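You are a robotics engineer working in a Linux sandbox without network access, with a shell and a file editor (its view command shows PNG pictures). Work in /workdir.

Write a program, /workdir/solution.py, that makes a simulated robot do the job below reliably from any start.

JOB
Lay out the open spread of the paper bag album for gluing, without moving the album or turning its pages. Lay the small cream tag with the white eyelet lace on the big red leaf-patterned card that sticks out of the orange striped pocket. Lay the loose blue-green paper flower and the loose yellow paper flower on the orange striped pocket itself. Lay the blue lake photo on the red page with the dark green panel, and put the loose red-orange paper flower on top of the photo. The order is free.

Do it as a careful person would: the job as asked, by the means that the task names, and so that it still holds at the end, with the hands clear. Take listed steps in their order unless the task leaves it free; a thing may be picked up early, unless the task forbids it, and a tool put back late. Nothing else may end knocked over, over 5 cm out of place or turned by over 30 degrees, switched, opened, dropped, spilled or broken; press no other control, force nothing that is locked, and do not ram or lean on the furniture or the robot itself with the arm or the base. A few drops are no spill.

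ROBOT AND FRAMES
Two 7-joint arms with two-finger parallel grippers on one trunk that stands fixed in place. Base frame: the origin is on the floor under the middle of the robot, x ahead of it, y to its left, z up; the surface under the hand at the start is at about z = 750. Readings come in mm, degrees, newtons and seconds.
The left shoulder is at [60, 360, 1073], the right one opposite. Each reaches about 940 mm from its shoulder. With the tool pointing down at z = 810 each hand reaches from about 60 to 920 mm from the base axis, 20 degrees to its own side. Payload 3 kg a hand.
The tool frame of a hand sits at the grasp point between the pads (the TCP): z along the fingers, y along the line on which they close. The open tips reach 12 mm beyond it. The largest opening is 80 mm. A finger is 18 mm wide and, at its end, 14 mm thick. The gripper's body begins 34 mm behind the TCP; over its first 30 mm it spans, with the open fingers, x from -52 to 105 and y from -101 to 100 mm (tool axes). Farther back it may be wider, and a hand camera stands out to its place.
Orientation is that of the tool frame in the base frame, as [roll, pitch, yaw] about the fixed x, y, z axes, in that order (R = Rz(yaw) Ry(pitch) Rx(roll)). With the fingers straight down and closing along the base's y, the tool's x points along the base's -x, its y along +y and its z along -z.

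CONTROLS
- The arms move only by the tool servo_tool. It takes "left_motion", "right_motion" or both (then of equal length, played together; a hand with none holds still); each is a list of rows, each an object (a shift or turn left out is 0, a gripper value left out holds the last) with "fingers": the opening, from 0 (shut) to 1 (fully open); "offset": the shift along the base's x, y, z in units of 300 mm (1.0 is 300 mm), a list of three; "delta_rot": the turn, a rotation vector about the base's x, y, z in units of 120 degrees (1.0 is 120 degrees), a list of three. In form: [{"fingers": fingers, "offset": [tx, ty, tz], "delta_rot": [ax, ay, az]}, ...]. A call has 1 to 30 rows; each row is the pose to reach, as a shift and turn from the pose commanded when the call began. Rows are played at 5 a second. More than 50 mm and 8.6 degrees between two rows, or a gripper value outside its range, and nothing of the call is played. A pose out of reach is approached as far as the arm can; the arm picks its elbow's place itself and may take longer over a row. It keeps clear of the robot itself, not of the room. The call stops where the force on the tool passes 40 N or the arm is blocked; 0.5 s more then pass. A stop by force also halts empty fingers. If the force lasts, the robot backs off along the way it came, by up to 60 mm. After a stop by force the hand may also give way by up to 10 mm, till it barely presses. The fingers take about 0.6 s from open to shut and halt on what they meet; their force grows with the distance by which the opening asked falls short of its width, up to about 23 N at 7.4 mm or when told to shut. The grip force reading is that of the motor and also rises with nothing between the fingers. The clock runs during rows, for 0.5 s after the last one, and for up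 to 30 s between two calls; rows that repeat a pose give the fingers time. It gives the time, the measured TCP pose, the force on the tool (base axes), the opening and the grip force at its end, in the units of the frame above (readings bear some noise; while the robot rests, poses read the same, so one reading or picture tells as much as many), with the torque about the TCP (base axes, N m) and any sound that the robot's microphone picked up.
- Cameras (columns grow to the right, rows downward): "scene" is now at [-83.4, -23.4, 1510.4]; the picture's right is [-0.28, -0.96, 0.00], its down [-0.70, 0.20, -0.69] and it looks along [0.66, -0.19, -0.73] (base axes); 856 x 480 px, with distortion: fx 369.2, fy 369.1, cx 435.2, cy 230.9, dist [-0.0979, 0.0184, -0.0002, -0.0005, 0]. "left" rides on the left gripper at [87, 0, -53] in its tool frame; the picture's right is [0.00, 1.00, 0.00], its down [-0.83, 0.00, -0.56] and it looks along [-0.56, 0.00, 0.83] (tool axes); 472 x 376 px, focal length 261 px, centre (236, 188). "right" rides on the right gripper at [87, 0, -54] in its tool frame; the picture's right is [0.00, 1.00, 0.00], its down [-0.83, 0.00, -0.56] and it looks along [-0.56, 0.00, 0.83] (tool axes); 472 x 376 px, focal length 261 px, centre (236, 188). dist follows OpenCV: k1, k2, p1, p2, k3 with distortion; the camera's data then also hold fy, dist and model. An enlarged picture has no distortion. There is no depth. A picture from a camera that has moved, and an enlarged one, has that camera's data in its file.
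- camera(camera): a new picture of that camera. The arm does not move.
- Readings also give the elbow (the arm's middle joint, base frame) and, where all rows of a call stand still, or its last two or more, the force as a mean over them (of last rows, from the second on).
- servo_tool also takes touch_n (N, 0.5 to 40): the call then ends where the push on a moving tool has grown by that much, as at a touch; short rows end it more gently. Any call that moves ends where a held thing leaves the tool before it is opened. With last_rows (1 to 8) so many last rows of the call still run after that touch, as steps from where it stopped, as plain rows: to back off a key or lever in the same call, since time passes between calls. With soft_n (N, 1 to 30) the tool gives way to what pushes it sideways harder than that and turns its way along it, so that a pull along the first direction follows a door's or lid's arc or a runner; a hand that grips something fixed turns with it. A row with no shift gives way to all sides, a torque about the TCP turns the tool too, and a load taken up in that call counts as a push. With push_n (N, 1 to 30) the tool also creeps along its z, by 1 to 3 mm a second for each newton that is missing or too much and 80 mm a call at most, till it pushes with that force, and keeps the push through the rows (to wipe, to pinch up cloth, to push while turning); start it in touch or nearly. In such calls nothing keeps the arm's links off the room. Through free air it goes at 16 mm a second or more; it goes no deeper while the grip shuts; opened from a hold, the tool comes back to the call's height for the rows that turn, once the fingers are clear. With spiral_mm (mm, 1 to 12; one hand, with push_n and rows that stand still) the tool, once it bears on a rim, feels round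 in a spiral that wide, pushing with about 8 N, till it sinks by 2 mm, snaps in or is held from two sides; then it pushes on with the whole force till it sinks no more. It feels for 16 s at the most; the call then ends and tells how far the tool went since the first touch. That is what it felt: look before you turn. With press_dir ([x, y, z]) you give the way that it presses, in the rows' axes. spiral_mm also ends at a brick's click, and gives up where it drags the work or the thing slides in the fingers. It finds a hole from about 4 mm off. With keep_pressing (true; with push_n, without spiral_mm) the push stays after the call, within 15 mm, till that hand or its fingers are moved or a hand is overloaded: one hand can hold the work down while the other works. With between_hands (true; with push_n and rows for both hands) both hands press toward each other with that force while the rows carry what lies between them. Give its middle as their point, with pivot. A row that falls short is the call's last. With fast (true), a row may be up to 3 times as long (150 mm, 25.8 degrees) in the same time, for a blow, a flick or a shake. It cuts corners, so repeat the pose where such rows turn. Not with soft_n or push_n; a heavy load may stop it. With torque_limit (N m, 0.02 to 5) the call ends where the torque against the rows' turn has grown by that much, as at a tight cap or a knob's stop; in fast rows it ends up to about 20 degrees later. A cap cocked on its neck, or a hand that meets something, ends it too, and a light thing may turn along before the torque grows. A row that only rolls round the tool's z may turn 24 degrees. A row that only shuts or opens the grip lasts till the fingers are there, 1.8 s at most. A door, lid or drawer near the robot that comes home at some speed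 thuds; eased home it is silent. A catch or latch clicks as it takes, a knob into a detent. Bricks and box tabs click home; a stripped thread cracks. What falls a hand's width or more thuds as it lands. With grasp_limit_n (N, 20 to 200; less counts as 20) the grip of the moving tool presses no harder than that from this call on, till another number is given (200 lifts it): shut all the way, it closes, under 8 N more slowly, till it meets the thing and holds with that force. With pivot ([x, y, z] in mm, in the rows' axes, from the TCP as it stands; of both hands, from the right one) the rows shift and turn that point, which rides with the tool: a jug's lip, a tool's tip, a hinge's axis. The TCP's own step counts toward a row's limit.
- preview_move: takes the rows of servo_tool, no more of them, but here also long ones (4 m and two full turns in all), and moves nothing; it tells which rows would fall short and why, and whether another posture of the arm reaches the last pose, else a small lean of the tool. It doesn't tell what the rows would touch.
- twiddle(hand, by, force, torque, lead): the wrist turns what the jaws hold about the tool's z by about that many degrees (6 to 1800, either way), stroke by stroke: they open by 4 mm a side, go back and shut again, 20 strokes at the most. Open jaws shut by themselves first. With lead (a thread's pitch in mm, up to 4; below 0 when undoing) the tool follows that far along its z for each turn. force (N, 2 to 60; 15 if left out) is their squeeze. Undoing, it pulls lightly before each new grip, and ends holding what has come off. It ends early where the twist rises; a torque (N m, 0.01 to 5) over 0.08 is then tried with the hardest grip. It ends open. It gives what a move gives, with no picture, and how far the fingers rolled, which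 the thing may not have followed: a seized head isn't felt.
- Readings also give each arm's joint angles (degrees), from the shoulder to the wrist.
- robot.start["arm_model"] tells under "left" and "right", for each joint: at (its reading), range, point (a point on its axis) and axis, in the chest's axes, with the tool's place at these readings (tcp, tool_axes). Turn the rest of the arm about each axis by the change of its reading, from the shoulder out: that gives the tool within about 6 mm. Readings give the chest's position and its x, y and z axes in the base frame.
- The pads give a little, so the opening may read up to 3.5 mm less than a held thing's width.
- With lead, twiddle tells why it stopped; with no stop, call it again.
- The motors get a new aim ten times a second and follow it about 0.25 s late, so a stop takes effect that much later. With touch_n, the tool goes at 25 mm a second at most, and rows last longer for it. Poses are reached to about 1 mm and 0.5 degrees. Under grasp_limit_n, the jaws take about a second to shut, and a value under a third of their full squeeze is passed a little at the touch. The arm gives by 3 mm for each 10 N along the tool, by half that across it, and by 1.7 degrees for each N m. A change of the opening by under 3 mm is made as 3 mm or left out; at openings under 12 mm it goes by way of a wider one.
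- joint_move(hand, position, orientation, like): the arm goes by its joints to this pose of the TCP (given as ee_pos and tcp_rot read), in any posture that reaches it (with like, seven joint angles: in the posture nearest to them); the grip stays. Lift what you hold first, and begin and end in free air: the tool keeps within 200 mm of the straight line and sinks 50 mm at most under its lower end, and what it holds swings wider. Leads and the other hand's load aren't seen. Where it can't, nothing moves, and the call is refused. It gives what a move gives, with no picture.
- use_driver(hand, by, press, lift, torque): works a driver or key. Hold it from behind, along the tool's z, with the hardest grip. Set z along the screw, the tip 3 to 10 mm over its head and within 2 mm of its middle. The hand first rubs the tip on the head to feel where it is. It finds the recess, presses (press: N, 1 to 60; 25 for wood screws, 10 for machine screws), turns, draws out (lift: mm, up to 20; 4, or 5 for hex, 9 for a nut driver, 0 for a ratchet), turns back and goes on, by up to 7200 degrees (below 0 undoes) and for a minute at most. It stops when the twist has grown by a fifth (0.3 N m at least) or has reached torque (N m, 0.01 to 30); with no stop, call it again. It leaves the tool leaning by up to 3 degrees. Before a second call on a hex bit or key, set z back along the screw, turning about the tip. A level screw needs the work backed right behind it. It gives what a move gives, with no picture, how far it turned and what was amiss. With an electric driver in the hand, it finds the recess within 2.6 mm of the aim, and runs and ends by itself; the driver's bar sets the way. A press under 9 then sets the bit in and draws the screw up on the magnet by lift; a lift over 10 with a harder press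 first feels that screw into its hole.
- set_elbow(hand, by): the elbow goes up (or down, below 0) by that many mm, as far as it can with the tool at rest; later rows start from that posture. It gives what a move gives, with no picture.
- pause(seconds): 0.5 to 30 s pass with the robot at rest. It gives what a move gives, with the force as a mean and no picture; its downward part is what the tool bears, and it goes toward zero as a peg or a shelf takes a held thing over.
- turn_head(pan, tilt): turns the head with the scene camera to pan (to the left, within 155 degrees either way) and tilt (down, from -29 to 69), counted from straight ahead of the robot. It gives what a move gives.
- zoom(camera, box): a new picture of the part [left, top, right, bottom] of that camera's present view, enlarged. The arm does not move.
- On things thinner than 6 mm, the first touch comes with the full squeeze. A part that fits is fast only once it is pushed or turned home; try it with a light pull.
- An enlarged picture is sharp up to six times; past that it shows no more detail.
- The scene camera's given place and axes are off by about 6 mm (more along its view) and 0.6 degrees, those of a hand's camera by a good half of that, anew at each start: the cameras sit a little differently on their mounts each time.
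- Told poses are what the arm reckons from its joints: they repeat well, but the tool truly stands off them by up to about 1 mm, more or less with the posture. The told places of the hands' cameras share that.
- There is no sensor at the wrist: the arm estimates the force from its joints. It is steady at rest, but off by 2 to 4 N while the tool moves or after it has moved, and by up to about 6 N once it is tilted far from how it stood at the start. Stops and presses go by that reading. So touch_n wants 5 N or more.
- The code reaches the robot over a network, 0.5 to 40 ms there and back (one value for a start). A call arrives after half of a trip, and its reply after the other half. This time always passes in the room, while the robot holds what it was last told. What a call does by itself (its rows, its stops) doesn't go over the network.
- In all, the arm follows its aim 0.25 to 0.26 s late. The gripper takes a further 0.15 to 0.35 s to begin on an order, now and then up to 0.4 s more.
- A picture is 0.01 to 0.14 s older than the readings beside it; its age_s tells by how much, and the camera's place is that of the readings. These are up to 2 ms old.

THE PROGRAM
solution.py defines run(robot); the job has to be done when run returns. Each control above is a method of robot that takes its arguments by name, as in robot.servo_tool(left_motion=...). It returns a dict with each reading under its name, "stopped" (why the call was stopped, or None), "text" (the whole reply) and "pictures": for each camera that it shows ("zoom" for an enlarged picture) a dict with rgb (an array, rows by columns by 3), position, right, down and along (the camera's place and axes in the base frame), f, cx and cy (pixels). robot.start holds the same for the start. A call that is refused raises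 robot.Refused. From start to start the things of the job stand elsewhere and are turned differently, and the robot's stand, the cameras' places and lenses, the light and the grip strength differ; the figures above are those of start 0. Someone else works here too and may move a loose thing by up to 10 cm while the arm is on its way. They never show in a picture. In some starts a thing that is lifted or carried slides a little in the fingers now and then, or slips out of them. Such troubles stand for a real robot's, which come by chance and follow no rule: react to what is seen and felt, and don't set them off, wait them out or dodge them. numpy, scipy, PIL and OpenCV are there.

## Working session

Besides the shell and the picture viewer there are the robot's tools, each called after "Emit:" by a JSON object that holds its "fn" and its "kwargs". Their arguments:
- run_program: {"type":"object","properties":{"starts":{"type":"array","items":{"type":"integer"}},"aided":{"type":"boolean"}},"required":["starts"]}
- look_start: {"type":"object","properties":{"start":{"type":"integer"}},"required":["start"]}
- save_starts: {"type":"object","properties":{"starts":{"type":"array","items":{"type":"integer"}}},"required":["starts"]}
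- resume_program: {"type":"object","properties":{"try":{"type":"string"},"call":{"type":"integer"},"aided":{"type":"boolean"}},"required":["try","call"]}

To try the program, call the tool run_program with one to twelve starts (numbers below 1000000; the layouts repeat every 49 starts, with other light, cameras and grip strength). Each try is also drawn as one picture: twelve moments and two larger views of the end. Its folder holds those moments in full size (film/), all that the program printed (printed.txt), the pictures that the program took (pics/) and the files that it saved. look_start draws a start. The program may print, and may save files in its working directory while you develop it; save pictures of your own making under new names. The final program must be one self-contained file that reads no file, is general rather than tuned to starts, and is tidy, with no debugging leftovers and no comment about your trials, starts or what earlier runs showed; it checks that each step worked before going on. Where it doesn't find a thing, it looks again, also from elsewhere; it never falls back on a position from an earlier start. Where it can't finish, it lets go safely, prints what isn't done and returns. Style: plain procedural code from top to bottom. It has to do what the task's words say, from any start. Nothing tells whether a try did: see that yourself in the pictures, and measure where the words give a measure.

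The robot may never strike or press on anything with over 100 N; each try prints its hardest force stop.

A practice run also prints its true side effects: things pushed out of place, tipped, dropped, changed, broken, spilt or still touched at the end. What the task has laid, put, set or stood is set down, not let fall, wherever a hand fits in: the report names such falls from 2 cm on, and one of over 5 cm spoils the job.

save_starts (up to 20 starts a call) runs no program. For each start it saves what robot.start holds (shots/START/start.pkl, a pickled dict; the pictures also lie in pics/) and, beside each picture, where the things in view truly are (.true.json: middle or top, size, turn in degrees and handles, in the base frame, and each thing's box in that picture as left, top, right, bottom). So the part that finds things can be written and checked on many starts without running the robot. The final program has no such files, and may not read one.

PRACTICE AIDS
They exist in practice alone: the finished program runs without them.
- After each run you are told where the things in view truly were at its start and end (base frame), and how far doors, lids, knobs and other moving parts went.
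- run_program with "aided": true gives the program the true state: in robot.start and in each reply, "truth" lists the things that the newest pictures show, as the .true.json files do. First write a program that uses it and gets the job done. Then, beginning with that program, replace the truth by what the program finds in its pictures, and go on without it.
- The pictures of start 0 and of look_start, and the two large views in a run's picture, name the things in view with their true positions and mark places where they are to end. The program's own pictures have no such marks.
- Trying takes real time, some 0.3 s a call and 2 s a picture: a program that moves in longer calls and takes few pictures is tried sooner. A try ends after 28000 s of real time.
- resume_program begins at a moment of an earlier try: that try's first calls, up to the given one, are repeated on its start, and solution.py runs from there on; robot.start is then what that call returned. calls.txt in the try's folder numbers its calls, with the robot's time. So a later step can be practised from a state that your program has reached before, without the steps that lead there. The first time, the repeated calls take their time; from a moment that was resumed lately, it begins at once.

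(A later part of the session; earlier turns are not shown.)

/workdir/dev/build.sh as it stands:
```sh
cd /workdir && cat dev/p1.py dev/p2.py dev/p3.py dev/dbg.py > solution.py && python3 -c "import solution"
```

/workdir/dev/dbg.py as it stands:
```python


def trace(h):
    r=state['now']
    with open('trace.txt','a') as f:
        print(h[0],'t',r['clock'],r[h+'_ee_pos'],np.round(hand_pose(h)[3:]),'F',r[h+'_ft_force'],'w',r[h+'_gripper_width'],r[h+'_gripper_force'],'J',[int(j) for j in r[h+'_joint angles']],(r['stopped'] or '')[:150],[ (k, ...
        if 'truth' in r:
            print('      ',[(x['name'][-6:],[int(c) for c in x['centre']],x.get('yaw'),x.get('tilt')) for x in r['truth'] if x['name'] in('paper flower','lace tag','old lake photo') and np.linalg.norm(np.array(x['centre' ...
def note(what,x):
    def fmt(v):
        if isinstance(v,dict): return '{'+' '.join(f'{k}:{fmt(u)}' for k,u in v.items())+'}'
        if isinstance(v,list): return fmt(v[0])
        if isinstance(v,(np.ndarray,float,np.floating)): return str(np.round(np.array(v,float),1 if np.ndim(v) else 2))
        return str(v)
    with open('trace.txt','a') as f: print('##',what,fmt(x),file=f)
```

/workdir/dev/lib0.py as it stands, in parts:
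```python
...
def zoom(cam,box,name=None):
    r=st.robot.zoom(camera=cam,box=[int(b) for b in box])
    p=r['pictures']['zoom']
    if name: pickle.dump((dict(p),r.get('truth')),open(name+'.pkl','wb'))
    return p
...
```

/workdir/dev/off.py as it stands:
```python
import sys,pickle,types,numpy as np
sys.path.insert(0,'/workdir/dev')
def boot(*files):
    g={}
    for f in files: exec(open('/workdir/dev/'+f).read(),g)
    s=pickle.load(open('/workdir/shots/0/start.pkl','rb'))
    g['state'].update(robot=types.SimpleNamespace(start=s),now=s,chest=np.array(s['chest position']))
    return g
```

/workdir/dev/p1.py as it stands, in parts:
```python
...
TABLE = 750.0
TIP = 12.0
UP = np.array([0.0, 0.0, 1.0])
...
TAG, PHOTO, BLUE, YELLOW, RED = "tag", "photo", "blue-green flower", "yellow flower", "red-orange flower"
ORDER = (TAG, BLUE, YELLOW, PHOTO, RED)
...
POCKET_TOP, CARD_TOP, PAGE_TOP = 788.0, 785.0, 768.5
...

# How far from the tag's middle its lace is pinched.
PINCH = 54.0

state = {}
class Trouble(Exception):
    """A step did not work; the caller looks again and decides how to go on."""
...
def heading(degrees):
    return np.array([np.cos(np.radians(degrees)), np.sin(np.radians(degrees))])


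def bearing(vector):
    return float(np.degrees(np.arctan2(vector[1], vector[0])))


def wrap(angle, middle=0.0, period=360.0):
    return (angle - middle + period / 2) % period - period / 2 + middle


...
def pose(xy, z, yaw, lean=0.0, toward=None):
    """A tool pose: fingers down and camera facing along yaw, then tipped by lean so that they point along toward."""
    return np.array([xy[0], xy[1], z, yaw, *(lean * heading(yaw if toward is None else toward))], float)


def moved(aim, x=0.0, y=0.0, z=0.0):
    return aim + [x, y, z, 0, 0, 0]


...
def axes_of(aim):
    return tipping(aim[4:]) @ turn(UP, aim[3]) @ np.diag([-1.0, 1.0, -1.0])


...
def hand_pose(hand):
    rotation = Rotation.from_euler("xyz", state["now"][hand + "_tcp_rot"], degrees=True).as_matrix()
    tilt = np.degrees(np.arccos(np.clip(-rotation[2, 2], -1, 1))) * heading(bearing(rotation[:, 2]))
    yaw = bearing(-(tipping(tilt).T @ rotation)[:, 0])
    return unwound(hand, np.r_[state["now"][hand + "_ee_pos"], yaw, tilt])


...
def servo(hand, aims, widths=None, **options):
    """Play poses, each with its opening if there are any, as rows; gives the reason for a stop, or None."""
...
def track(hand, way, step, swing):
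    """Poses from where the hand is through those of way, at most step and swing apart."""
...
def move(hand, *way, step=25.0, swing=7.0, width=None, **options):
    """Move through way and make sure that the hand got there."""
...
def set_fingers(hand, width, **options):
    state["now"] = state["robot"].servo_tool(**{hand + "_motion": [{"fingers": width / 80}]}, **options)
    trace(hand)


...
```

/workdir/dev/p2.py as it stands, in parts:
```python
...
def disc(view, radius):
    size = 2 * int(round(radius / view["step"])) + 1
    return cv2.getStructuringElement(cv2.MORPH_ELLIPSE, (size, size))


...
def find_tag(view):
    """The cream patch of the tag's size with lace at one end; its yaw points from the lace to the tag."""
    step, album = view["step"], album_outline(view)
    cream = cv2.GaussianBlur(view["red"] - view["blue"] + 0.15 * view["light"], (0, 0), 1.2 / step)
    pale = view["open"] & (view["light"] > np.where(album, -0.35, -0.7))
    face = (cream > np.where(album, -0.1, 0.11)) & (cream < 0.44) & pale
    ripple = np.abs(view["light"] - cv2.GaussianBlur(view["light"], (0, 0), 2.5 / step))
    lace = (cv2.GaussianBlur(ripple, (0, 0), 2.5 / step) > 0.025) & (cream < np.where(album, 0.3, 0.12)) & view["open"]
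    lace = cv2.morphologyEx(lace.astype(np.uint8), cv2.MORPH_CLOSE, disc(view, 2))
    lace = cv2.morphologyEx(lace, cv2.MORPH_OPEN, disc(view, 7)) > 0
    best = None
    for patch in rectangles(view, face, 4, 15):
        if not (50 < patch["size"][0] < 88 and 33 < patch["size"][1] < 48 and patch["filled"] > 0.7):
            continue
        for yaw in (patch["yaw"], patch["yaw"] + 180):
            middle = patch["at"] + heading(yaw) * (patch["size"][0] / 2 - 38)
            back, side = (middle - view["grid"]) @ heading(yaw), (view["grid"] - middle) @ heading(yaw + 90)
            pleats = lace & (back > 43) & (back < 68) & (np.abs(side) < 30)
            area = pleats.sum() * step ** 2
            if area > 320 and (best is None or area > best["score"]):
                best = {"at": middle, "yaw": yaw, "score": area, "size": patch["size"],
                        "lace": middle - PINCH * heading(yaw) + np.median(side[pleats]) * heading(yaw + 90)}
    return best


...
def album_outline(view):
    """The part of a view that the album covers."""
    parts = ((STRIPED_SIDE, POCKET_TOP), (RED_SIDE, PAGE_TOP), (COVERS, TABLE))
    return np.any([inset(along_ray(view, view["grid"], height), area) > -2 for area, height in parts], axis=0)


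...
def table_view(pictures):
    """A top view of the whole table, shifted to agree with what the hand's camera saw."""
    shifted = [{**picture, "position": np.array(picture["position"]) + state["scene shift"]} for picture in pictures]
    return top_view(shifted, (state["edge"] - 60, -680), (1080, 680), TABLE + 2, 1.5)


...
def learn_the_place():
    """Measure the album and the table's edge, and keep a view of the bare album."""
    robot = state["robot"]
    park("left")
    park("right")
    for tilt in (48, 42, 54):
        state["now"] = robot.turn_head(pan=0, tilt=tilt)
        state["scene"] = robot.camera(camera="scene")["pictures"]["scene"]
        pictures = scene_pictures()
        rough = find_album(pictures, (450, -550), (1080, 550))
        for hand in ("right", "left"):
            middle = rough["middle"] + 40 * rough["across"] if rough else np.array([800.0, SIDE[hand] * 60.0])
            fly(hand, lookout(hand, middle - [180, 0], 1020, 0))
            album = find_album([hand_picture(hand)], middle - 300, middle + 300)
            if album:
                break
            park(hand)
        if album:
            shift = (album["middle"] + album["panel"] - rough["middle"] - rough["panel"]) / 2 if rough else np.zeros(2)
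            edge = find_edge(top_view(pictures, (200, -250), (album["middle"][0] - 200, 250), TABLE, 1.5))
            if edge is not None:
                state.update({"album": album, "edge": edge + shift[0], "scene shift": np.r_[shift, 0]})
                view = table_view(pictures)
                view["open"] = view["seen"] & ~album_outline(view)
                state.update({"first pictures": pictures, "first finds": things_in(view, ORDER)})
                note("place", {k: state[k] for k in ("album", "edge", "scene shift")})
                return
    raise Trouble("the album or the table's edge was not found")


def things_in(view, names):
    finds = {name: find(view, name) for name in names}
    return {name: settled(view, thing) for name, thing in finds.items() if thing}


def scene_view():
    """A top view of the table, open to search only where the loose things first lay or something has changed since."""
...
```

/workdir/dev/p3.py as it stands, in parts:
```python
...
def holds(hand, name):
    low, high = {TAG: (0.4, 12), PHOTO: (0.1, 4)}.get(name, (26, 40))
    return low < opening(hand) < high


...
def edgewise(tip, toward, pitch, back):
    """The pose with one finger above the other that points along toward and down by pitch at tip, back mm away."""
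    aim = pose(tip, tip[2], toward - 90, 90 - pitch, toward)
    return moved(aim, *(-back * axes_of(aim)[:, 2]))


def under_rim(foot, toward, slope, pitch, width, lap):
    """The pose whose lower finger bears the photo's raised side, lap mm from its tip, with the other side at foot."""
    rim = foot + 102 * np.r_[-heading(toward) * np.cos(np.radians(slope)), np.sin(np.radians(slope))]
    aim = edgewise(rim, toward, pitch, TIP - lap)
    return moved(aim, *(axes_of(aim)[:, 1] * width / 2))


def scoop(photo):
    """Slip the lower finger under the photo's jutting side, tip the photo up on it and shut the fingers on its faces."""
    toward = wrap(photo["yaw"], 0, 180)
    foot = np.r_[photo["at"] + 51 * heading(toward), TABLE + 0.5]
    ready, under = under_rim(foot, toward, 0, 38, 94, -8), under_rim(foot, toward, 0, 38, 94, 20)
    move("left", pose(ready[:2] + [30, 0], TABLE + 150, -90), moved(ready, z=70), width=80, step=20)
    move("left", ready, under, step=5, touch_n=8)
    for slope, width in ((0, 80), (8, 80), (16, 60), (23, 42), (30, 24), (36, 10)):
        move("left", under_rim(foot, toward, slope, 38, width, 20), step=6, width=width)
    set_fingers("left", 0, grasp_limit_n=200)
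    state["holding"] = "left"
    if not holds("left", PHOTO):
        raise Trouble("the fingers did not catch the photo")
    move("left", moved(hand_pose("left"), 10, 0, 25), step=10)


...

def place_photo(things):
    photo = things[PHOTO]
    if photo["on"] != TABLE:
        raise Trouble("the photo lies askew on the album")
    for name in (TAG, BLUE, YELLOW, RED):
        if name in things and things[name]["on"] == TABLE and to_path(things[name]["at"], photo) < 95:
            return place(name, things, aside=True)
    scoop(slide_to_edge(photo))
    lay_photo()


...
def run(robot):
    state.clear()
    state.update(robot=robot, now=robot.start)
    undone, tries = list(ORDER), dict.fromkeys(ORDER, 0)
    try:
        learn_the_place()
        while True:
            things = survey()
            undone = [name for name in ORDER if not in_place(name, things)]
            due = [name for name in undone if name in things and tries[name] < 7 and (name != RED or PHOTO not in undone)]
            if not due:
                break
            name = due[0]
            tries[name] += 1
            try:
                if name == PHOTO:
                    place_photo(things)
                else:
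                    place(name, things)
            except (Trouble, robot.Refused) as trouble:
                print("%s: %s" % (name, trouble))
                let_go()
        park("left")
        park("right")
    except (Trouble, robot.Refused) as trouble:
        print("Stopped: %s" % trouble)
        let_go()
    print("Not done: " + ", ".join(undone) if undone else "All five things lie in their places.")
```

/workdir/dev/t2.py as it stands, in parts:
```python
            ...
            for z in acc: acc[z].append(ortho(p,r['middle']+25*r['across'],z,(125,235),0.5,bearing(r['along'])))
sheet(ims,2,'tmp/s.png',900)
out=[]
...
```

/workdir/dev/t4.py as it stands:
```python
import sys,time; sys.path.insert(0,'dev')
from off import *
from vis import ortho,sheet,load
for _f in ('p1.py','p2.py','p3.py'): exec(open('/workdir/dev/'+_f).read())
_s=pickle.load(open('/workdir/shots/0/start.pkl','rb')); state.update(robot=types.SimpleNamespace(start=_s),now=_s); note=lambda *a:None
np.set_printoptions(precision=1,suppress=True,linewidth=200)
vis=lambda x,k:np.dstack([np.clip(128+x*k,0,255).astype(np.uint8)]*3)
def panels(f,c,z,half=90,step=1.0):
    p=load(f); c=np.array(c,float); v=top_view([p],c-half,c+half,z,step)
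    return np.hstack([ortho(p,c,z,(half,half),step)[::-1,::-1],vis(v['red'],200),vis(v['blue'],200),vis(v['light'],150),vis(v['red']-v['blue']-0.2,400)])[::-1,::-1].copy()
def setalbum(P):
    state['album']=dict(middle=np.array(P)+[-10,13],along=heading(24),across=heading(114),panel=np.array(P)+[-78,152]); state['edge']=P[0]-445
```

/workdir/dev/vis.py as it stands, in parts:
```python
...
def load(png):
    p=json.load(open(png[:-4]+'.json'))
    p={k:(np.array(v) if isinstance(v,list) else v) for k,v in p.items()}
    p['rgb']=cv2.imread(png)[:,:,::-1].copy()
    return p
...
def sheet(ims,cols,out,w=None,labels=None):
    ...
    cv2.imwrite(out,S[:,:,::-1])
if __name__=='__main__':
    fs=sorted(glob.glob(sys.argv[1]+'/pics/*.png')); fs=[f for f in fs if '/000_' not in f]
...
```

View /workdir/runs/015_start0/film.png

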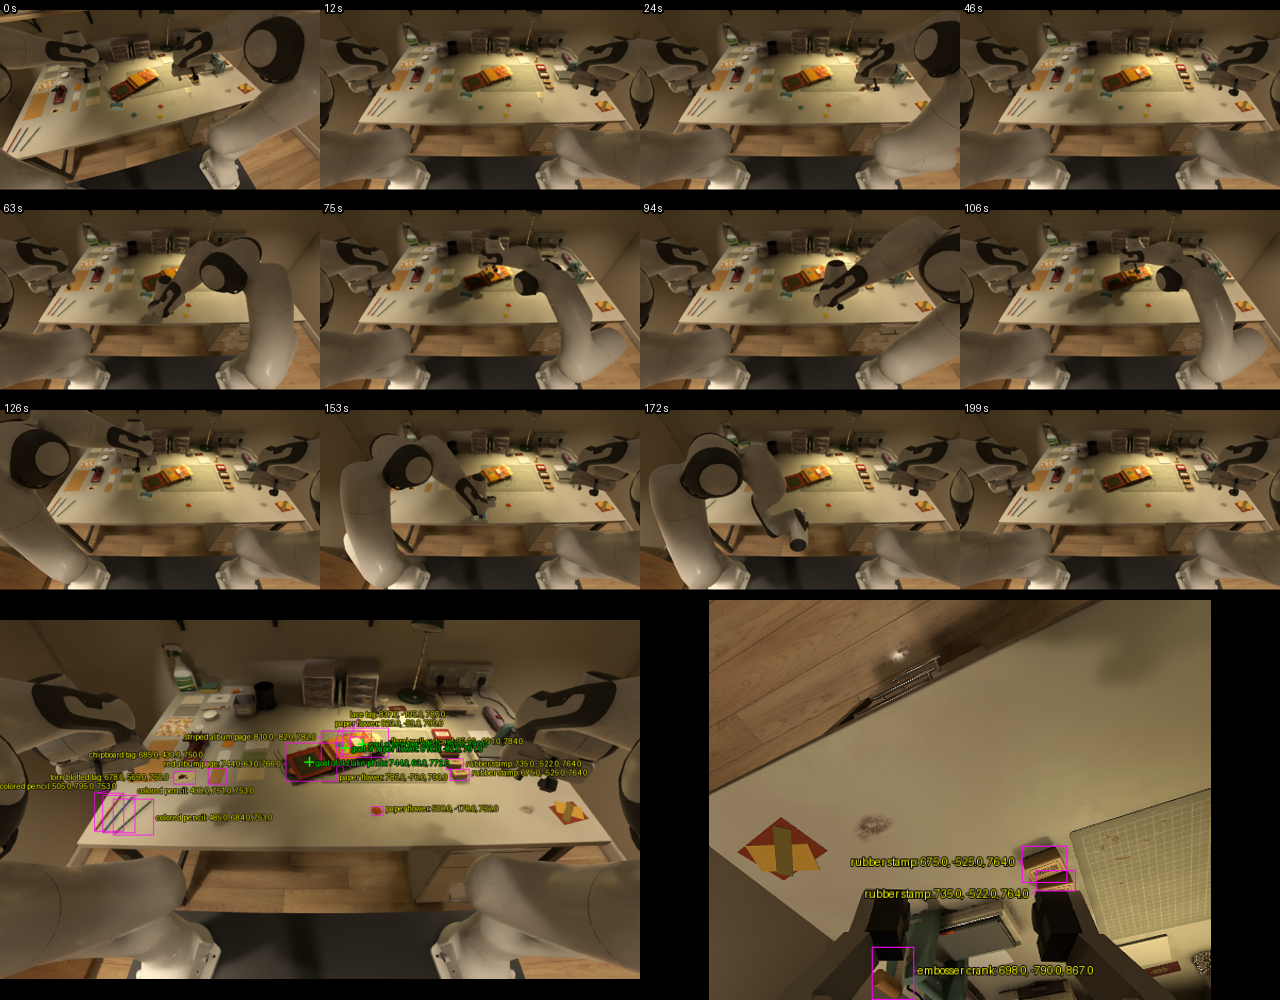

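```bash
cd /workdir && grep '##' runs/015_start0/trace.txt | cut -c1-260; grep -n 'zoom' runs/015_start0/calls.txt | cut -c1-40 | tr '\n' ';'; sed -n 108,122p runs/015_start0/calls.txt | cut -c1-120
```

```text
## place {album:{middle:[801.9 -65.5] across:[-0.4  0.9] along:[0.9 0.4] panel:[733.8  74.6]} edge:364.11 scene shift:[-7.6  5.5  0. ]}
## survey {tag:{at:[ 603.6 -422.8] yaw:0.0 score:870.75 size:[61.5 40.5] lace:[ 549.6 -425. ] on:750.0} blue-green flower:{at:[487.6  18.1] score:0.99 on:750.0} yellow flower:{at:[ 424.6 -147.4] score:0.89 on:750.0} photo:{at:[592.9 129.9] yaw:76.37 size:[98.6
## plan {hand:right grasp:[ 549.6 -425.   763.     0.     0.     0. ] release:[ 848.9 -144.4  896.4   15.3    9.6    2.6] cost:10.0}
## look {tag:{at:[ 605.6 -421.8] yaw:0.0 score:891.0 size:[61. 40.] lace:[ 551.6 -421.8]}}
## look {tag:{at:[ 608.6 -422.2] yaw:0.0 score:936.0 size:[58. 41.] lace:[ 554.6 -421.8]}}
## survey {blue-green flower:{at:[487.8  18. ] score:0.99 on:750.0} yellow flower:{at:[ 424.4 -147.5] score:0.89 on:750.0} photo:{at:[592.9 130. ] yaw:76.37 size:[98.3 74. ] filled:0.87 on:750.0} red-orange flower:{at:[ 506.6 -173. ] score:0.98 on:750.0}}
## plan {hand:right grasp:[487.8  18.  764.4  41.5   7.5   6.6] release:[825.1 -58.7 803.4  21.5   9.3   3.7] cost:10}
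## look {blue-green flower:{at:[487.3  17. ] score:0.99}}
## look {blue-green flower:{at:[487.9  16.2] score:0.98}}
## survey {blue-green flower:{at:[825.7 -54.3] score:0.99 on:788.0} yellow flower:{at:[ 424.4 -147.5] score:0.89 on:750.0} photo:{at:[593.2 129.8] yaw:76.37 size:[98.6 74.1] filled:0.86 on:750.0} red-orange flower:{at:[ 506.6 -173. ] score:0.98 on:750.0}}
## plan {hand:right grasp:[ 424.4 -147.5  763.    30.3    0.     0. ] release:[785.  -76.  802.   21.4   0.    0. ] cost:0}
## look {yellow flower:{at:[ 425.1 -148.2] score:0.89}}
## look {yellow flower:{at:[ 425.8 -148.3] score:0.91}}
## survey {blue-green flower:{at:[825.7 -54.3] score:0.99 on:788.0} yellow flower:{at:[786.7 -71.6] score:0.8 on:788.0} photo:{at:[593.3 130.1] yaw:75.96 size:[98.2 74.2] filled:0.87 on:750.0} red-orange flower:{at:[ 506.6 -173. ] score:0.98 on:750.0}}
## look {photo:{at:[592.5 129.4] yaw:75.96 size:[97.3 71.5] filled:0.87}}
## look {photo:{at:[445.7  18.9] yaw:5.44 size:[97.9 71.8] filled:0.87}}
## edge 370.61
## look {photo:{at:[376.6  20.7] yaw:0.84 size:[97.3 71.7] filled:0.88}}
## edge 362.11
## survey {blue-green flower:{at:[825.7 -54.2] score:0.99 on:788.0} yellow flower:{at:[786.3 -71.6] score:0.81 on:788.0} red-orange flower:{at:[ 506.3 -173.2] score:0.98 on:750.0}}
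5:5 5.5 s zoom;6:6 5.5 s zoom;7:7 5.5 s zoom;11:11 11.9 s zoom;12:12 11.9 s zoom;13:13 11.9 s zoom;29:29 39.4 s zoom;30:30 39.4 s zoom;31:31 39.4 s zoom;59:59 78.7 s zoom;60:60 78.7 s zoom;61:61 78.7 s zoom;89:89 116.4 s zoom;90:90 116.5 s zoom;91:91 116.5 s zoom;130:130 185.4 s zoom;131:131 185.5 s zoom;132:132 185.5 s zoom;108 147.2 s servo_tool
109 149.2 s servo_tool
110 149.2 s camera
111 153.2 s servo_tool
112 155.1 s servo_tool
113 156.0 s servo_tool
114 159.7 s servo_tool
115 160.9 s servo_tool
116 162.2 s servo_tool
117 162.2 s camera
118 167.0 s servo_tool
119 171.5 s servo_tool
120 172.4 s servo_tool
121 173.6 s servo_tool
122 175.0 s servo_tool
```

```bash
cd /workdir && cat > dev/t5.py <<'E'
exec(open('/workdir/dev/t4.py').read())
import glob,re
def replay(run):
    d=f'runs/{run}/pics/'
    fs=sorted(glob.glob(d+'*zoom*.png'))
    line=[l for l in open(f'runs/{run}/trace.txt') if l.startswith('## place')][0]
    A=[np.array([float(x) for x in m.split()]) for m in re.findall(r'\[([^\]]*)\]',line)]
    ac=(A[3]-A[0]); ac=heading(114)
    state['album']=dict(middle=A[0],across=ac,along=heading(24),panel=A[3]); state['scene shift']=A[4]; state['edge']=float(re.search(r'edge:([\d.]+)',line).group(1))
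    groups=[[load(f) for f in fs[i:i+3]] for i in range(0,len(fs),3)]
    v=table_view(groups[0]); v['open']=v['seen']&~album_outline(v)
    state['first pictures']=groups[0]; state['first finds']=things_in(v,ORDER)
    return groups
def survey_view(g):
    global scene_pictures
    scene_pictures=lambda:g
    return scene_view()
def crop(v,c,h):
    g=v['grid']; m=(np.abs(g[...,0]-c[0])<h)&(np.abs(g[...,1]-c[1])<h)
    r=np.flatnonzero(m.any(1)); c=np.flatnonzero(m.any(0)); return np.s_[r[0]:r[-1],c[0]:c[-1]]
if __name__=='__main__':
    G=replay(sys.argv[1]); ims=[]
    for k in eval(sys.argv[2]):
        v=survey_view(G[k])
        print(k,{n:(t['at'],t['on'],round(float(t.get('score',0)),2),t.get('size')) for n,t in things_in(v,ORDER).items()})
        S=crop(v,eval(sys.argv[3]),130)
        ims.append(np.hstack([vis(v['light'][S],150),vis((v['red']-v['blue']+.15*v['light'])[S],300),vis(v['open'][S]*1.0,100)])[::-1,::-1].copy())
    sheet(ims,1,'tmp/s.png',1000)
E
python3 dev/t5.py 015_start0 "[2]" "(830,-130)"
```

```text
2 {'blue-green flower': (array([487.9,  18.2]), 750.0, 0.99, None), 'yellow flower': (array([ 424.4, -147.2]), 750.0, 0.89, None), 'photo': (array([592.9, 130. ]), 750.0, 0.0, array([98.3, 73.9])), 'red-orange flower': (array([ 506.6, -173.3]), 750.0, 0.98, None)}
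```

View /workdir/tmp/s.png

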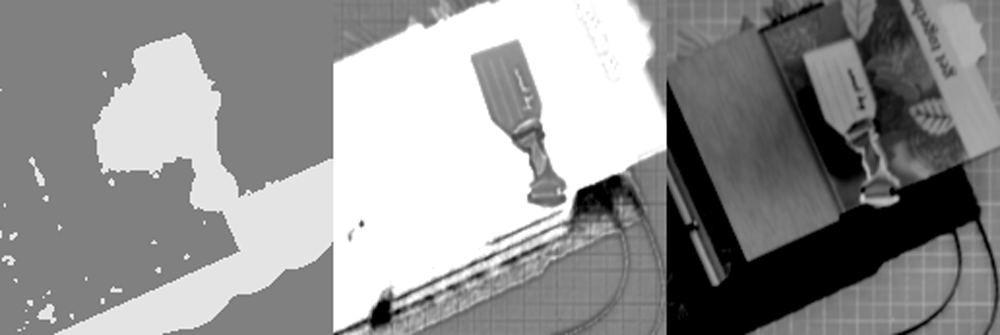

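```bash
cd /workdir && sed -n 20,44p runs/015_start0/trace.txt | cut -c1-170; ls runs/015_start0/pics | tr '\n' ' '; python3 - <<'E'
import cv2,glob
fs=sorted(glob.glob('/workdir/runs/015_start0/pics/*zoom.png'))
a=cv2.imread(fs[2]); b=cv2.imread(fs[8]); print(a.shape)
h,w=a.shape[:2]
import numpy as np
c=np.hstack([x[h//8:h*6//8,w*4//10:w*8//10] for x in (a,b)])
cv2.imwrite('/workdir/tmp/s.png',cv2.resize(c,None,fx=1.6,fy=1.6))
E
```

```text
r t 19.4 [552.0, -421.7, 762.5] [-0. -0.  0.] F [-0.2, -1.9, 2.5] w 45.9 0.0 J [-7, 27, 0, 135, 0, 16, -6] stopped in row 7 (right hand): the force on the tool changed by
       [('ce tag', [601, -426, 751], 179.0, 0)]
r t 20.2 [550.8, -421.5, 763.8] [ 0.  0. -0.] F [-0.1, -2.0, 1.6] w 45.9 0.1 J [-7, 27, 0, 136, -1, 16, -6]  
       [('ce tag', [601, -425, 751], 178.0, 0)]
r t 21.5 [550.9, -421.5, 763.8] [ 0.  0. -0.] F [-0.1, -2.3, 1.7] w 2.0 22.5 J [-7, 27, 0, 136, -1, 16, -6]  
       [('ce tag', [600, -422, 752], 173.0, 1)]
r t 24.4 [551.1, -421.7, 898.0] [ 0.  0. -0.] F [0.2, -1.8, -1.4] w 2.0 23.4 J [-7, 7, 0, 138, 0, 33, -6]  
       [('ce tag', [573, -416, 853], -167.0, 74)]
r t 29.1 [849.0, -144.3, 898.1] [15. 10.  3.] F [-2.3, -2.0, 0.0] w 2.0 23.0 J [11, 58, 6, 56, -6, 55, 2]  
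       [('ce tag', [868, -134, 855], -153.0, 77)]
r t 33.5 [788.6, -160.9, 803.5] [16. 10.  3.] F [0.5, -0.4, 0.5] w 2.0 23.0 J [10, 52, 5, 82, -6, 35, 3]  
       [('ce tag', [835, -138, 792], -158.0, 9)]
r t 34.6 [788.7, -160.9, 803.6] [16. 10.  3.] F [0.6, -0.5, 0.6] w 39.8 0.3 J [10, 52, 5, 82, -6, 35, 3]  
       [('ce tag', [837, -135, 787], -161.0, 2)]
r t 35.7 [788.3, -161.5, 832.8] [15. 10.  3.] F [-0.5, -1.8, 0.3] w 39.8 0.1 J [10, 49, 5, 83, -6, 37, 3]  
       [('ce tag', [837, -135, 787], -161.0, 2)]
r t 36.7 [787.9, -161.3, 880.3] [16. 10.  3.] F [0.7, -2.5, -0.7] w 39.8 0.1 J [10, 44, 6, 84, -6, 41, 3]  
       [('ce tag', [837, -135, 787], -161.0, 2)]
r t 39.3 [399.3, -539.8, 1019.7] [-25.  -0.  -0.] F [2.1, -1.1, 0.1] w 39.8 0.1 J [-28, -25, 0, 152, 0, 52, -2]  
       []
r t 41.6 [424.8, -330.2, 1000.0] [0. 0. 0.] F [-0.1, -3.1, 0.4] w 39.8 0.0 J [4, -26, 0, 157, 0, 49, 4]  
       []
r t 43.8 [594.1, -109.8, 999.8] [ 0. -0.  0.] F [-1.4, -0.4, 1.7] w 39.8 0.1 J [24, 11, 0, 114, 0, 53, 25]  
       []
r t 46.0 [399.6, -540.3, 1020.6] [-25.   0.   0.] F [1.1, -0.3, -0.3] w 39.8 0.1 J [-27, -25, 0, 152, 0, 52, -2]  
000_left.json 000_left.png 000_right.json 000_right.png 000_scene.json 000_scene.png 005_scene.json 005_scene.png 006_zoom.json 006_zoom.png 007_zoom.json 007_zoom.png 008_zoom.json 008_zoom.png 010_right.json 010_right.png 013_zoom.json 013_zoom.png 014_zoom.json 014_zoom.png 015_zoom.json 015_zoom.png 017_right.json 017_right.png 019_right.json 019_right.png 035_zoom.json 035_zoom.png 036_zoom.json 036_zoom.png 037_zoom.json 037_zoom.png 039_right.json 039_right.png 041_right.json 041_right.png 045_left.json 045_left.png 048_left.json 048_left.png 051_right.json 051_right.png 054_right.json 054_right.png 071_zoom.json 071_zoom.png 072_zoom.json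 072_zoom.png 073_zoom.json 073_zoom.png 076_right.json 076_right.png 078_right.json 078_right.png 082_left.json 082_left.png 084_left.json 084_left.png 088_right.json 088_right.png 090_right.json 090_right.png 107_zoom.json 107_zoom.png 108_zoom.json 108_zoom.png 109_zoom.json 109_zoom.png 112_right.json 112_right.png 114_right.json 114_right.png 118_left.json 118_left.png 120_left.json 120_left.png 122_left.json 122_left.png 132_left.json 132_left.png 141_left.json 141_left.png 156_zoom.json 156_zoom.png 157_zoom.json 157_zoom.png 158_zoom.json 158_zoom.png 160_right.json 160_right.png 162_right.json 162_right.png 166_left.json 166_left.png 168_left.json 168_left.png (479, 856, 3)
```

View /workdir/tmp/s.png

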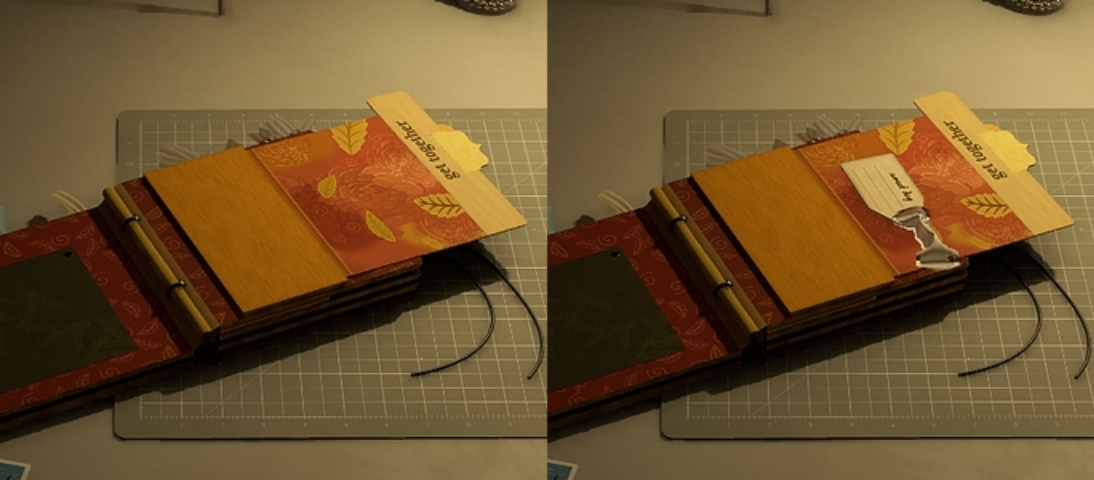

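```bash
cd /workdir && python3 - <<'E'
s=open('dev/p2.py').read()
old=s[s.index('    lace = (cv2.GaussianBlur(ripple'):s.index('    best = None\n    for patch')]
new='''    lace = (cv2.GaussianBlur(ripple, (0, 0), 2.5 / step) > 0.025) & (cream < 0.12) & view["open"]
    lace = cv2.morphologyEx(lace.astype(np.uint8), cv2.MORPH_CLOSE, disc(view, 2))
    lace = np.where(album, view["open"] & (cream < 0.44), cv2.morphologyEx(lace, cv2.MORPH_OPEN, disc(view, 7)) > 0)
'''
s=s.replace(old,new)
s=s.replace('''            area = pleats.sum() * step ** 2
''','''            area = (pleats.sum() + (pleats & album).sum()) * step ** 2
''')
open('dev/p2.py','w').write(s)
s=open('dev/p3.py').read()
s=s.replace("ready, under = under_rim(foot, toward, 0, 38, 94, -8), under_rim(foot, toward, 0, 38, 94, 20)","ready, under = under_rim(foot, toward, 0, 38, 64, -8), under_rim(foot, toward, 0, 38, 64, 20)")
open('dev/p3.py','w').write(s)
E
python3 dev/t5.py 015_start0 "[1,2,3,4,5]" "(830,-130)" | cut -c1-100; sh dev/build.sh
python3 - <<'E'
exec(open('/workdir/dev/t4.py').read())
foot=np.array([381+51,17,750.5])
for a in [(0,38,64,-8),(0,38,64,20)]+[(s,38,w,20) for s,w in ((0, 80), (8, 80), (16, 60), (23, 42), (30, 24), (36, 10))]:
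    aim=under_rim(foot,0,*a); R=axes_of(aim); w=80 if a[2]==64 else a[2]
    tip=aim[:3]+12*R[:,2]-R[:,1]*w/2
    print(a,aim[:3],'lower tip inner',tip,'outer',tip-14*R[:,1], 'upper tip',tip+R[:,1]*w)
E
```

```text
1 {'tag': (array([ 603.6, -422.8]), 750.0, 870.75, array([61.5, 40.5])), 'blue-green flower': (array
2 {'tag': (array([ 841.9, -131.7]), 785.0, 846.0, array([63.1, 41.5])), 'blue-green flower': (array(
3 {'tag': (array([ 841.9, -131.8]), 785.0, 850.5, array([62.6, 41.3])), 'blue-green flower': (array(
4 {'tag': (array([ 841.9, -131.8]), 785.0, 850.5, array([62.6, 41.3])), 'blue-green flower': (array(
5 {'tag': (array([ 842., -132.]), 785.0, 850.5, array([62.7, 41.2])), 'blue-green flower': (array([8
(0, 38, 64, -8) [333.9  17.  788. ] lower tip inner [318.8  17.  749.1] outer [310.2  17.  738.1] upper tip [368.   17.  812.2]
(0, 38, 64, 20) [356.   17.  770.8] lower tip inner [340.8  17.  731.9] outer [332.2  17.  720.9] upper tip [390.1  17.  794.9]
(0, 38, 80, 20) [360.9  17.  777.1] lower tip inner [345.8  17.  738.2] outer [337.1  17.  727.2] upper tip [395.   17.  801.2]
(8, 38, 80, 20) [361.9  17.  791.3] lower tip inner [346.8  17.  752.4] outer [338.1  17.  741.4] upper tip [396.   17.  815.4]
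(16, 38, 60, 20) [358.7  17.  797.3] lower tip inner [349.7  17.  766.3] outer [341.1  17.  755.3] upper tip [386.7  17.  813.6]
(23, 38, 42, 20) [357.3  17.  802. ] lower tip inner [353.9  17.  778. ] outer [345.2  17.  767. ] upper tip [379.7  17.  811.1]
(30, 38, 24, 20) [357.4  17.  806. ] lower tip inner [359.4  17.  789.2] outer [350.8  17.  778.2] upper tip [374.2  17.  808.1]
(36, 38, 10, 20) [358.9  17.  809.5] lower tip inner [365.2  17.  798.1] outer [356.6  17.  787.1] upper tip [371.4  17.  806. ]
```

Emit:
{"fn": "run_program", "kwargs": {"starts": [0], "aided": true}}

```text
start 0: the program ran to its end; ended at 399 s after 261 calls; force stops 0; side effects: none; picture: runs/016_start0/film.png
truly, at the start (base frame, mm): paper flower middle [489.0, 13.0, 752.0], turned -59.0 degrees; striped album page middle [810.0, -83.0, 782.0], turned to -0.0 degrees (shut 0.0, open 180.0); lace tag middle [601.0, -426.0, 751.0], turned 179.0 degrees; floral pull-out card middle [854.0, -161.0, 784.0], turned -66.0 degrees; old lake photo middle [595.0, 125.0, 750.0], turned 76.0 degrees; red album page middle [744.0, 63.0, 766.0], turned to 180.5 degrees (shut 0.0, open 180.0); paper flower middle [427.0, -152.0, 752.0], turned 84.0 degrees; paper flower middle [508.0, -178.0, 752.0], turned 166.0 degrees; eyelet lace middle [547.0, -427.0, 754.0], its own corners [[574.0, -413.0, 759.0], [523.0, -409.0, 754.0], [519.0, -439.0, 755.0], [574.0, -443.0, 757.0]], 72% lying open; chipboard card middle [695.0, 295.0, 750.0], turned -87.0 degrees; album tie middle [743.0, 181.0, 752.0]; album tie middle [762.0, 174.0, 752.0]; journal card middle [735.0, 80.0, 766.0], turned 114.0 degrees; album cover middle [742.0, 63.0, 756.0], turned to 180.5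 degrees (shut 0.0, open 180.0); chipboard card middle [790.0, 300.0, 750.0], turned -94.0 degrees; rubber stamp middle [675.0, -525.0, 764.0], turned -84.0 degrees
truly, at the end (base frame, mm): paper flower middle [822.0, -59.0, 790.0], turned -82.0 degrees; striped album page middle [810.0, -83.0, 782.0], turned to -0.0 degrees (shut 0.0, open 180.0); lace tag middle [837.0, -143.0, 786.0], turned -169.0 degrees; floral pull-out card middle [854.0, -161.0, 784.0], turned -66.0 degrees; old lake photo middle [388.0, 11.0, 750.0], turned 0.0 degrees; red album page middle [744.0, 63.0, 766.0], turned to 180.5 degrees (shut 0.0, open 180.0); paper flower middle [784.0, -75.0, 790.0], turned 75.0 degrees; paper flower middle [508.0, -178.0, 752.0], turned 166.0 degrees; colored pencil middle [485.0, 684.0, 753.0], turned -117.0 degrees; colored pencil middle [498.0, 751.0, 753.0], turned -103.0 degrees; rubber stamp middle [675.0, -525.0, 764.0], turned -84.0 degrees; colored pencil middle [505.0, 795.0, 753.0], turned -97.0 degrees; torn blotted tag middle [678.0, 565.0, 750.0], turned -76.0 degrees; chipboard tag middle [685.0, 430.0, 750.0], turned -2.0 degrees; embosser crank middle [698.0, -790.0, 867.0], turned to 0.0 degrees (shut 0.0, open 1800.0); rubber stamp middle [735.0, -522.0, 764.0], turned -95.0 degrees
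truly, parts that move: striped album page turns from 0 (shut) to 180 (open) degrees: -0 at the start, -0 to -0 on the way, -0 at the end; red album page turns from 0 (shut) to 180 (open) degrees: 180.5 at the start, 180.5 to 180.5 on the way, 180.5 at the end; album cover turns from 0 (shut) to 180 (open) degrees: 180.5 at the start, 180.5 to 180.5 on the way, 180.5 at the end; embosser crank turns from 0 (shut) to 1800 (open) degrees: 0 at the start, 0 to 0 on the way, 0 at the end; olive album page turns from 0 (shut) to 180 (open) degrees: -0 at the start, -0 to -0 on the way, -0 at the end; brown album page turns from 0 (shut) to 180 (open) degrees: -0 at the start, -0 to -0 on the way, -0 at the end
photo: the fingers did not catch the photo
photo: the fingers did not catch the photo
photo: the fingers did not catch the photo
photo: the fingers did not catch the photo
photo: the fingers did not catch the photo
photo: the fingers did not catch the photo
photo: the fingers did not catch the photo
Not done: photo, red-orange flower
```

```bash
cd /workdir && n=$(grep -n '## edge' runs/016_start0/trace.txt | sed -n 2p | cut -d: -f1); sed -n "$((n-1)),$((n+22))p" runs/016_start0/trace.txt | cut -c1-170; grep -n 'camera' runs/016_start0/calls.txt | cut -c1-40 | head -14| tr '\n' ';'
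```

```text
## look {photo:{at:[377.2  18. ] yaw:0.0 size:[97. 71.] filled:0.89}}
## edge 362.89
l t 129.2 [330.1, 17.3, 858.8] [-90.  52.  -0.] F [0.9, 1.6, 1.2] w 79.9 0.1 J [42, 8, 20, 151, -99, 47, 62]  
       [(' photo', [381, 15, 750], 0.0, 0)]
l t 133.9 [352.4, 18.1, 770.2] [-90.  52.   0.] F [-0.3, 1.3, 0.6] w 79.9 0.0 J [42, 26, 17, 143, -112, 53, 73]  
       [(' photo', [381, 15, 750], 0.0, 0)]
l t 134.8 [357.1, 18.2, 777.5] [-90.  52.   0.] F [0.1, 2.0, -1.5] w 79.9 0.0 J [42, 24, 16, 143, -112, 52, 72]  
       [(' photo', [381, 15, 750], 0.0, 0)]
l t 135.9 [358.2, 17.4, 790.6] [-90.  52.  -0.] F [0.6, 1.4, -1.9] w 79.9 0.0 J [41, 22, 17, 144, -111, 52, 71]  
       [(' photo', [383, 14, 756], 1.0, 6)]
l t 137.4 [354.8, 18.3, 797.8] [-90.  52.   0.] F [1.6, 1.8, -2.7] w 59.8 0.0 J [41, 21, 17, 145, -110, 51, 69]  
       [(' photo', [388, 14, 762], 0.0, 13)]
l t 138.6 [353.2, 17.7, 801.2] [-90.  52.   0.] F [1.4, 2.2, -1.7] w 42.2 0.0 J [41, 20, 17, 145, -109, 51, 69]  
       [(' photo', [393, 14, 766], 0.0, 18)]
l t 139.8 [353.7, 18.0, 806.7] [-90.  52.  -0.] F [1.6, 1.9, -0.3] w 24.1 0.0 J [41, 19, 17, 146, -109, 50, 69]  
       [(' photo', [398, 14, 772], 0.0, 25)]
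l t 141.1 [355.2, 18.4, 809.3] [-90.  52.  -0.] F [1.2, 2.4, -0.5] w 9.9 0.0 J [41, 18, 17, 146, -109, 50, 68]  
       [(' photo', [403, 14, 775], 0.0, 30)]
l t 142.0 [355.3, 18.4, 809.6] [-90.  52.  -0.] F [1.4, 2.4, 0.2] w 0.0 22.5 J [41, 18, 17, 146, -109, 50, 68]  
       [(' photo', [405, 14, 777], 0.0, 32)]
l t 143.3 [355.0, 18.5, 809.7] [-90.  52.  -0.] F [1.3, 2.6, -0.4] w 49.6 0.1 J [41, 18, 17, 146, -108, 50, 68]  
       [(' photo', [396, 14, 750], 0.0, 0)]
l t 144.7 [355.1, 18.7, 899.5] [-90.  52.  -0.] F [0.2, 1.4, -0.4] w 49.6 0.1 J [39, 1, 19, 151, -97, 43, 54]  
       []
4:4 4.7 s camera;9:9 8.2 s camera;15:15 14.2 s camera;17:17 16.4 s camera;33:33 43.6 s camera;35:35 45.1 s camera;53:53 69.1 s camera;55:55 70.5 s camera;73:73 94.5 s camera;81:81 111.3 s camera;88:88 124.4 s camera;105:105 151.1 s camera;112:112 162.2 s camera;119:119 175.5 s camera;
```

```bash
cd /workdir && python3 - <<'E'
s=open('dev/p3.py').read()
old=s[s.index('def scoop(photo):'):s.index('def place_photo(things):')]
new='''def hinge(foot, toward, first, last):
    """Go smoothly from one slope, pitch, width and lap of under_rim to another."""
    change = np.abs(np.subtract(last, first))
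    steps = np.linspace(first, last, int(np.ceil(max(change[0] / 2.5, change[2] / 4))) + 1)
    stopped = servo("left", [under_rim(foot, toward, *step) for step in steps], steps[:, 2])
    if stopped:
        raise Trouble(stopped)


def scoop(photo):
    """Slip the lower finger under the photo's jutting side, tip the photo up on it and shut the fingers on its faces."""
    toward = wrap(photo["yaw"], 0, 180)
    foot = np.r_[photo["at"] + 51 * heading(toward), TABLE + 0.5]
    ready, under = under_rim(foot, toward, 0, 38, 64, -8), under_rim(foot, toward, 0, 38, 64, LAP)
    move("left", pose(ready[:2] + [30, 0], TABLE + 150, -90), moved(ready, z=70), width=80, step=20)
    move("left", ready, under, step=5, touch_n=8)
    hinge(foot, toward, (-3, 38, 80, LAP), (38, 38, 80, LAP))
    hinge(foot, toward, (38, 38, 80, LAP), (38, 38, 12, LAP))
    set_fingers("left", 0, grasp_limit_n=200)
    state["holding"] = "left"
    if not holds("left", PHOTO):
        raise Trouble("the fingers did not catch the photo")
    move("left", moved(hand_pose("left"), 10, 0, 25), step=10)


def lay_photo():
    """Stand the photo's free side on the red page, lower the held side on the lower finger and draw that away."""
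    across, length = np.r_[state["album"]["across"], 0], 102 + TIP - LAP
    foot, toward = np.r_[state["album"]["panel"], PAGE_TOP] - 51 * across, bearing(-across)
    standing = edgewise(foot, toward, 48, length)
    move("left", edgewise(np.array([state["edge"] + 130, 80, TABLE + 40]), 0, 80, length), step=20, swing=6)
    move("left", edgewise(foot + [-30, 0, 40] + 40 * across, toward, 75, length), moved(standing, z=15), step=20, swing=6)
    if not holds("left", PHOTO):
        raise Trouble("the photo slipped out of the fingers")
    servo("left", track("left", [standing], 2.0, 2.0), touch_n=5)
    state["holding"] = None
    hinge(foot, toward, (48, 48, 12, LAP - 3), (48, 48, 80, LAP - 3))
    hinge(foot, toward, (48, 48, 80, LAP - 3), (10, 54, 80, 12))
    low = hand_pose("left")
    move("left", moved(low, *(25 * across)), step=3)
    move("left", moved(low, *(55 * across + 80 * UP)))
    move("left", pose(hand_pose("left")[:2], 900, toward - 70))


'''
s=s.replace(old,new)
open('dev/p3.py','w').write(s)
s=open('dev/p1.py').read()
s=s.replace('''# How far from the tag's middle its lace is pinched.
PINCH = 54.0
''','''# How far from the tag's middle its lace is pinched, and how far the fingertips reach over the photo's faces.
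PINCH, LAP = 54.0, 24.0
''')
open('dev/p1.py','w').write(s)
E
sh dev/build.sh; sed -i 's/^ORDER = .*/ORDER = (TAG, BLUE, YELLOW, PHOTO, RED)/' dev/p1.py; sed -i 's/due = \[name for name in undone if/due = [name for name in undone[::-1] if/' solution.py
```

```text
(no output)
```

Emit:
{"fn": "run_program", "kwargs": {"starts": [0], "aided": true}}

```text
start 0: the program ran to its end; ended at 224 s after 146 calls; force stops 0; side effects: none; picture: runs/017_start0/film.png
truly, at the start (base frame, mm): paper flower middle [489.0, 13.0, 752.0], turned -59.0 degrees; striped album page middle [810.0, -83.0, 782.0], turned to -0.0 degrees (shut 0.0, open 180.0); lace tag middle [601.0, -426.0, 751.0], turned 179.0 degrees; floral pull-out card middle [854.0, -161.0, 784.0], turned -66.0 degrees; old lake photo middle [595.0, 125.0, 750.0], turned 76.0 degrees; red album page middle [744.0, 63.0, 766.0], turned to 180.5 degrees (shut 0.0, open 180.0); paper flower middle [427.0, -152.0, 752.0], turned 84.0 degrees; paper flower middle [508.0, -178.0, 752.0], turned 166.0 degrees; eyelet lace middle [547.0, -427.0, 754.0], its own corners [[574.0, -413.0, 759.0], [523.0, -409.0, 754.0], [519.0, -439.0, 755.0], [574.0, -443.0, 757.0]], 72% lying open; chipboard card middle [695.0, 295.0, 750.0], turned -87.0 degrees; album tie middle [743.0, 181.0, 752.0]; album tie middle [762.0, 174.0, 752.0]; journal card middle [735.0, 80.0, 766.0], turned 114.0 degrees; album cover middle [742.0, 63.0, 756.0], turned to 180.5 degrees (shut 0.0, open 180.0); chipboard card middle [790.0, 300.0, 750.0], turned -94.0 degrees; rubber stamp middle [675.0, -525.0, 764.0], turned -84.0 degrees
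truly, at the end (base frame, mm): paper flower middle [784.0, -76.0, 790.0], turned -70.0 degrees; striped album page middle [810.0, -83.0, 782.0], turned to -0.0 degrees (shut 0.0, open 180.0); lace tag middle [835.0, -136.0, 786.0], turned -160.0 degrees; floral pull-out card middle [853.0, -159.0, 784.0], turned -66.0 degrees; old lake photo middle [736.0, 56.0, 769.0], turned -67.0 degrees; red album page middle [743.0, 62.0, 766.0], turned to 180.5 degrees (shut 0.0, open 180.0); paper flower middle [824.0, -59.0, 790.0], turned 75.0 degrees; paper flower middle [740.0, 61.0, 772.0], turned -145.0 degrees; colored pencil middle [485.0, 684.0, 753.0], turned -117.0 degrees; colored pencil middle [498.0, 751.0, 753.0], turned -103.0 degrees; rubber stamp middle [675.0, -525.0, 764.0], turned -84.0 degrees; colored pencil middle [505.0, 795.0, 753.0], turned -97.0 degrees; torn blotted tag middle [678.0, 565.0, 750.0], turned -76.0 degrees; chipboard tag middle [685.0, 430.0, 750.0], turned -2.0 degrees; embosser crank middle [698.0, -790.0, 867.0], turned to 0.0 degrees (shut 0.0, open 1800.0); rubber stamp middle [735.0, -522.0, 764.0], turned -95.0 degrees
truly, parts that move: striped album page turns from 0 (shut) to 180 (open) degrees: -0 at the start, -0 to -0 on the way, -0 at the end; red album page turns from 0 (shut) to 180 (open) degrees: 180.5 at the start, 180.5 to 180.5 on the way, 180.5 at the end; album cover turns from 0 (shut) to 180 (open) degrees: 180.5 at the start, 178.8 to 180.5 on the way, 180.4 at the end; embosser crank turns from 0 (shut) to 1800 (open) degrees: 0 at the start, 0 to 0 on the way, 0 at the end; olive album page turns from 0 (shut) to 180 (open) degrees: -0 at the start, -0 to -0 on the way, -0 at the end; brown album page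 turns from 0 (shut) to 180 (open) degrees: -0 at the start, -0 to -0 on the way, -0 at the end
All five things lie in their places.
```

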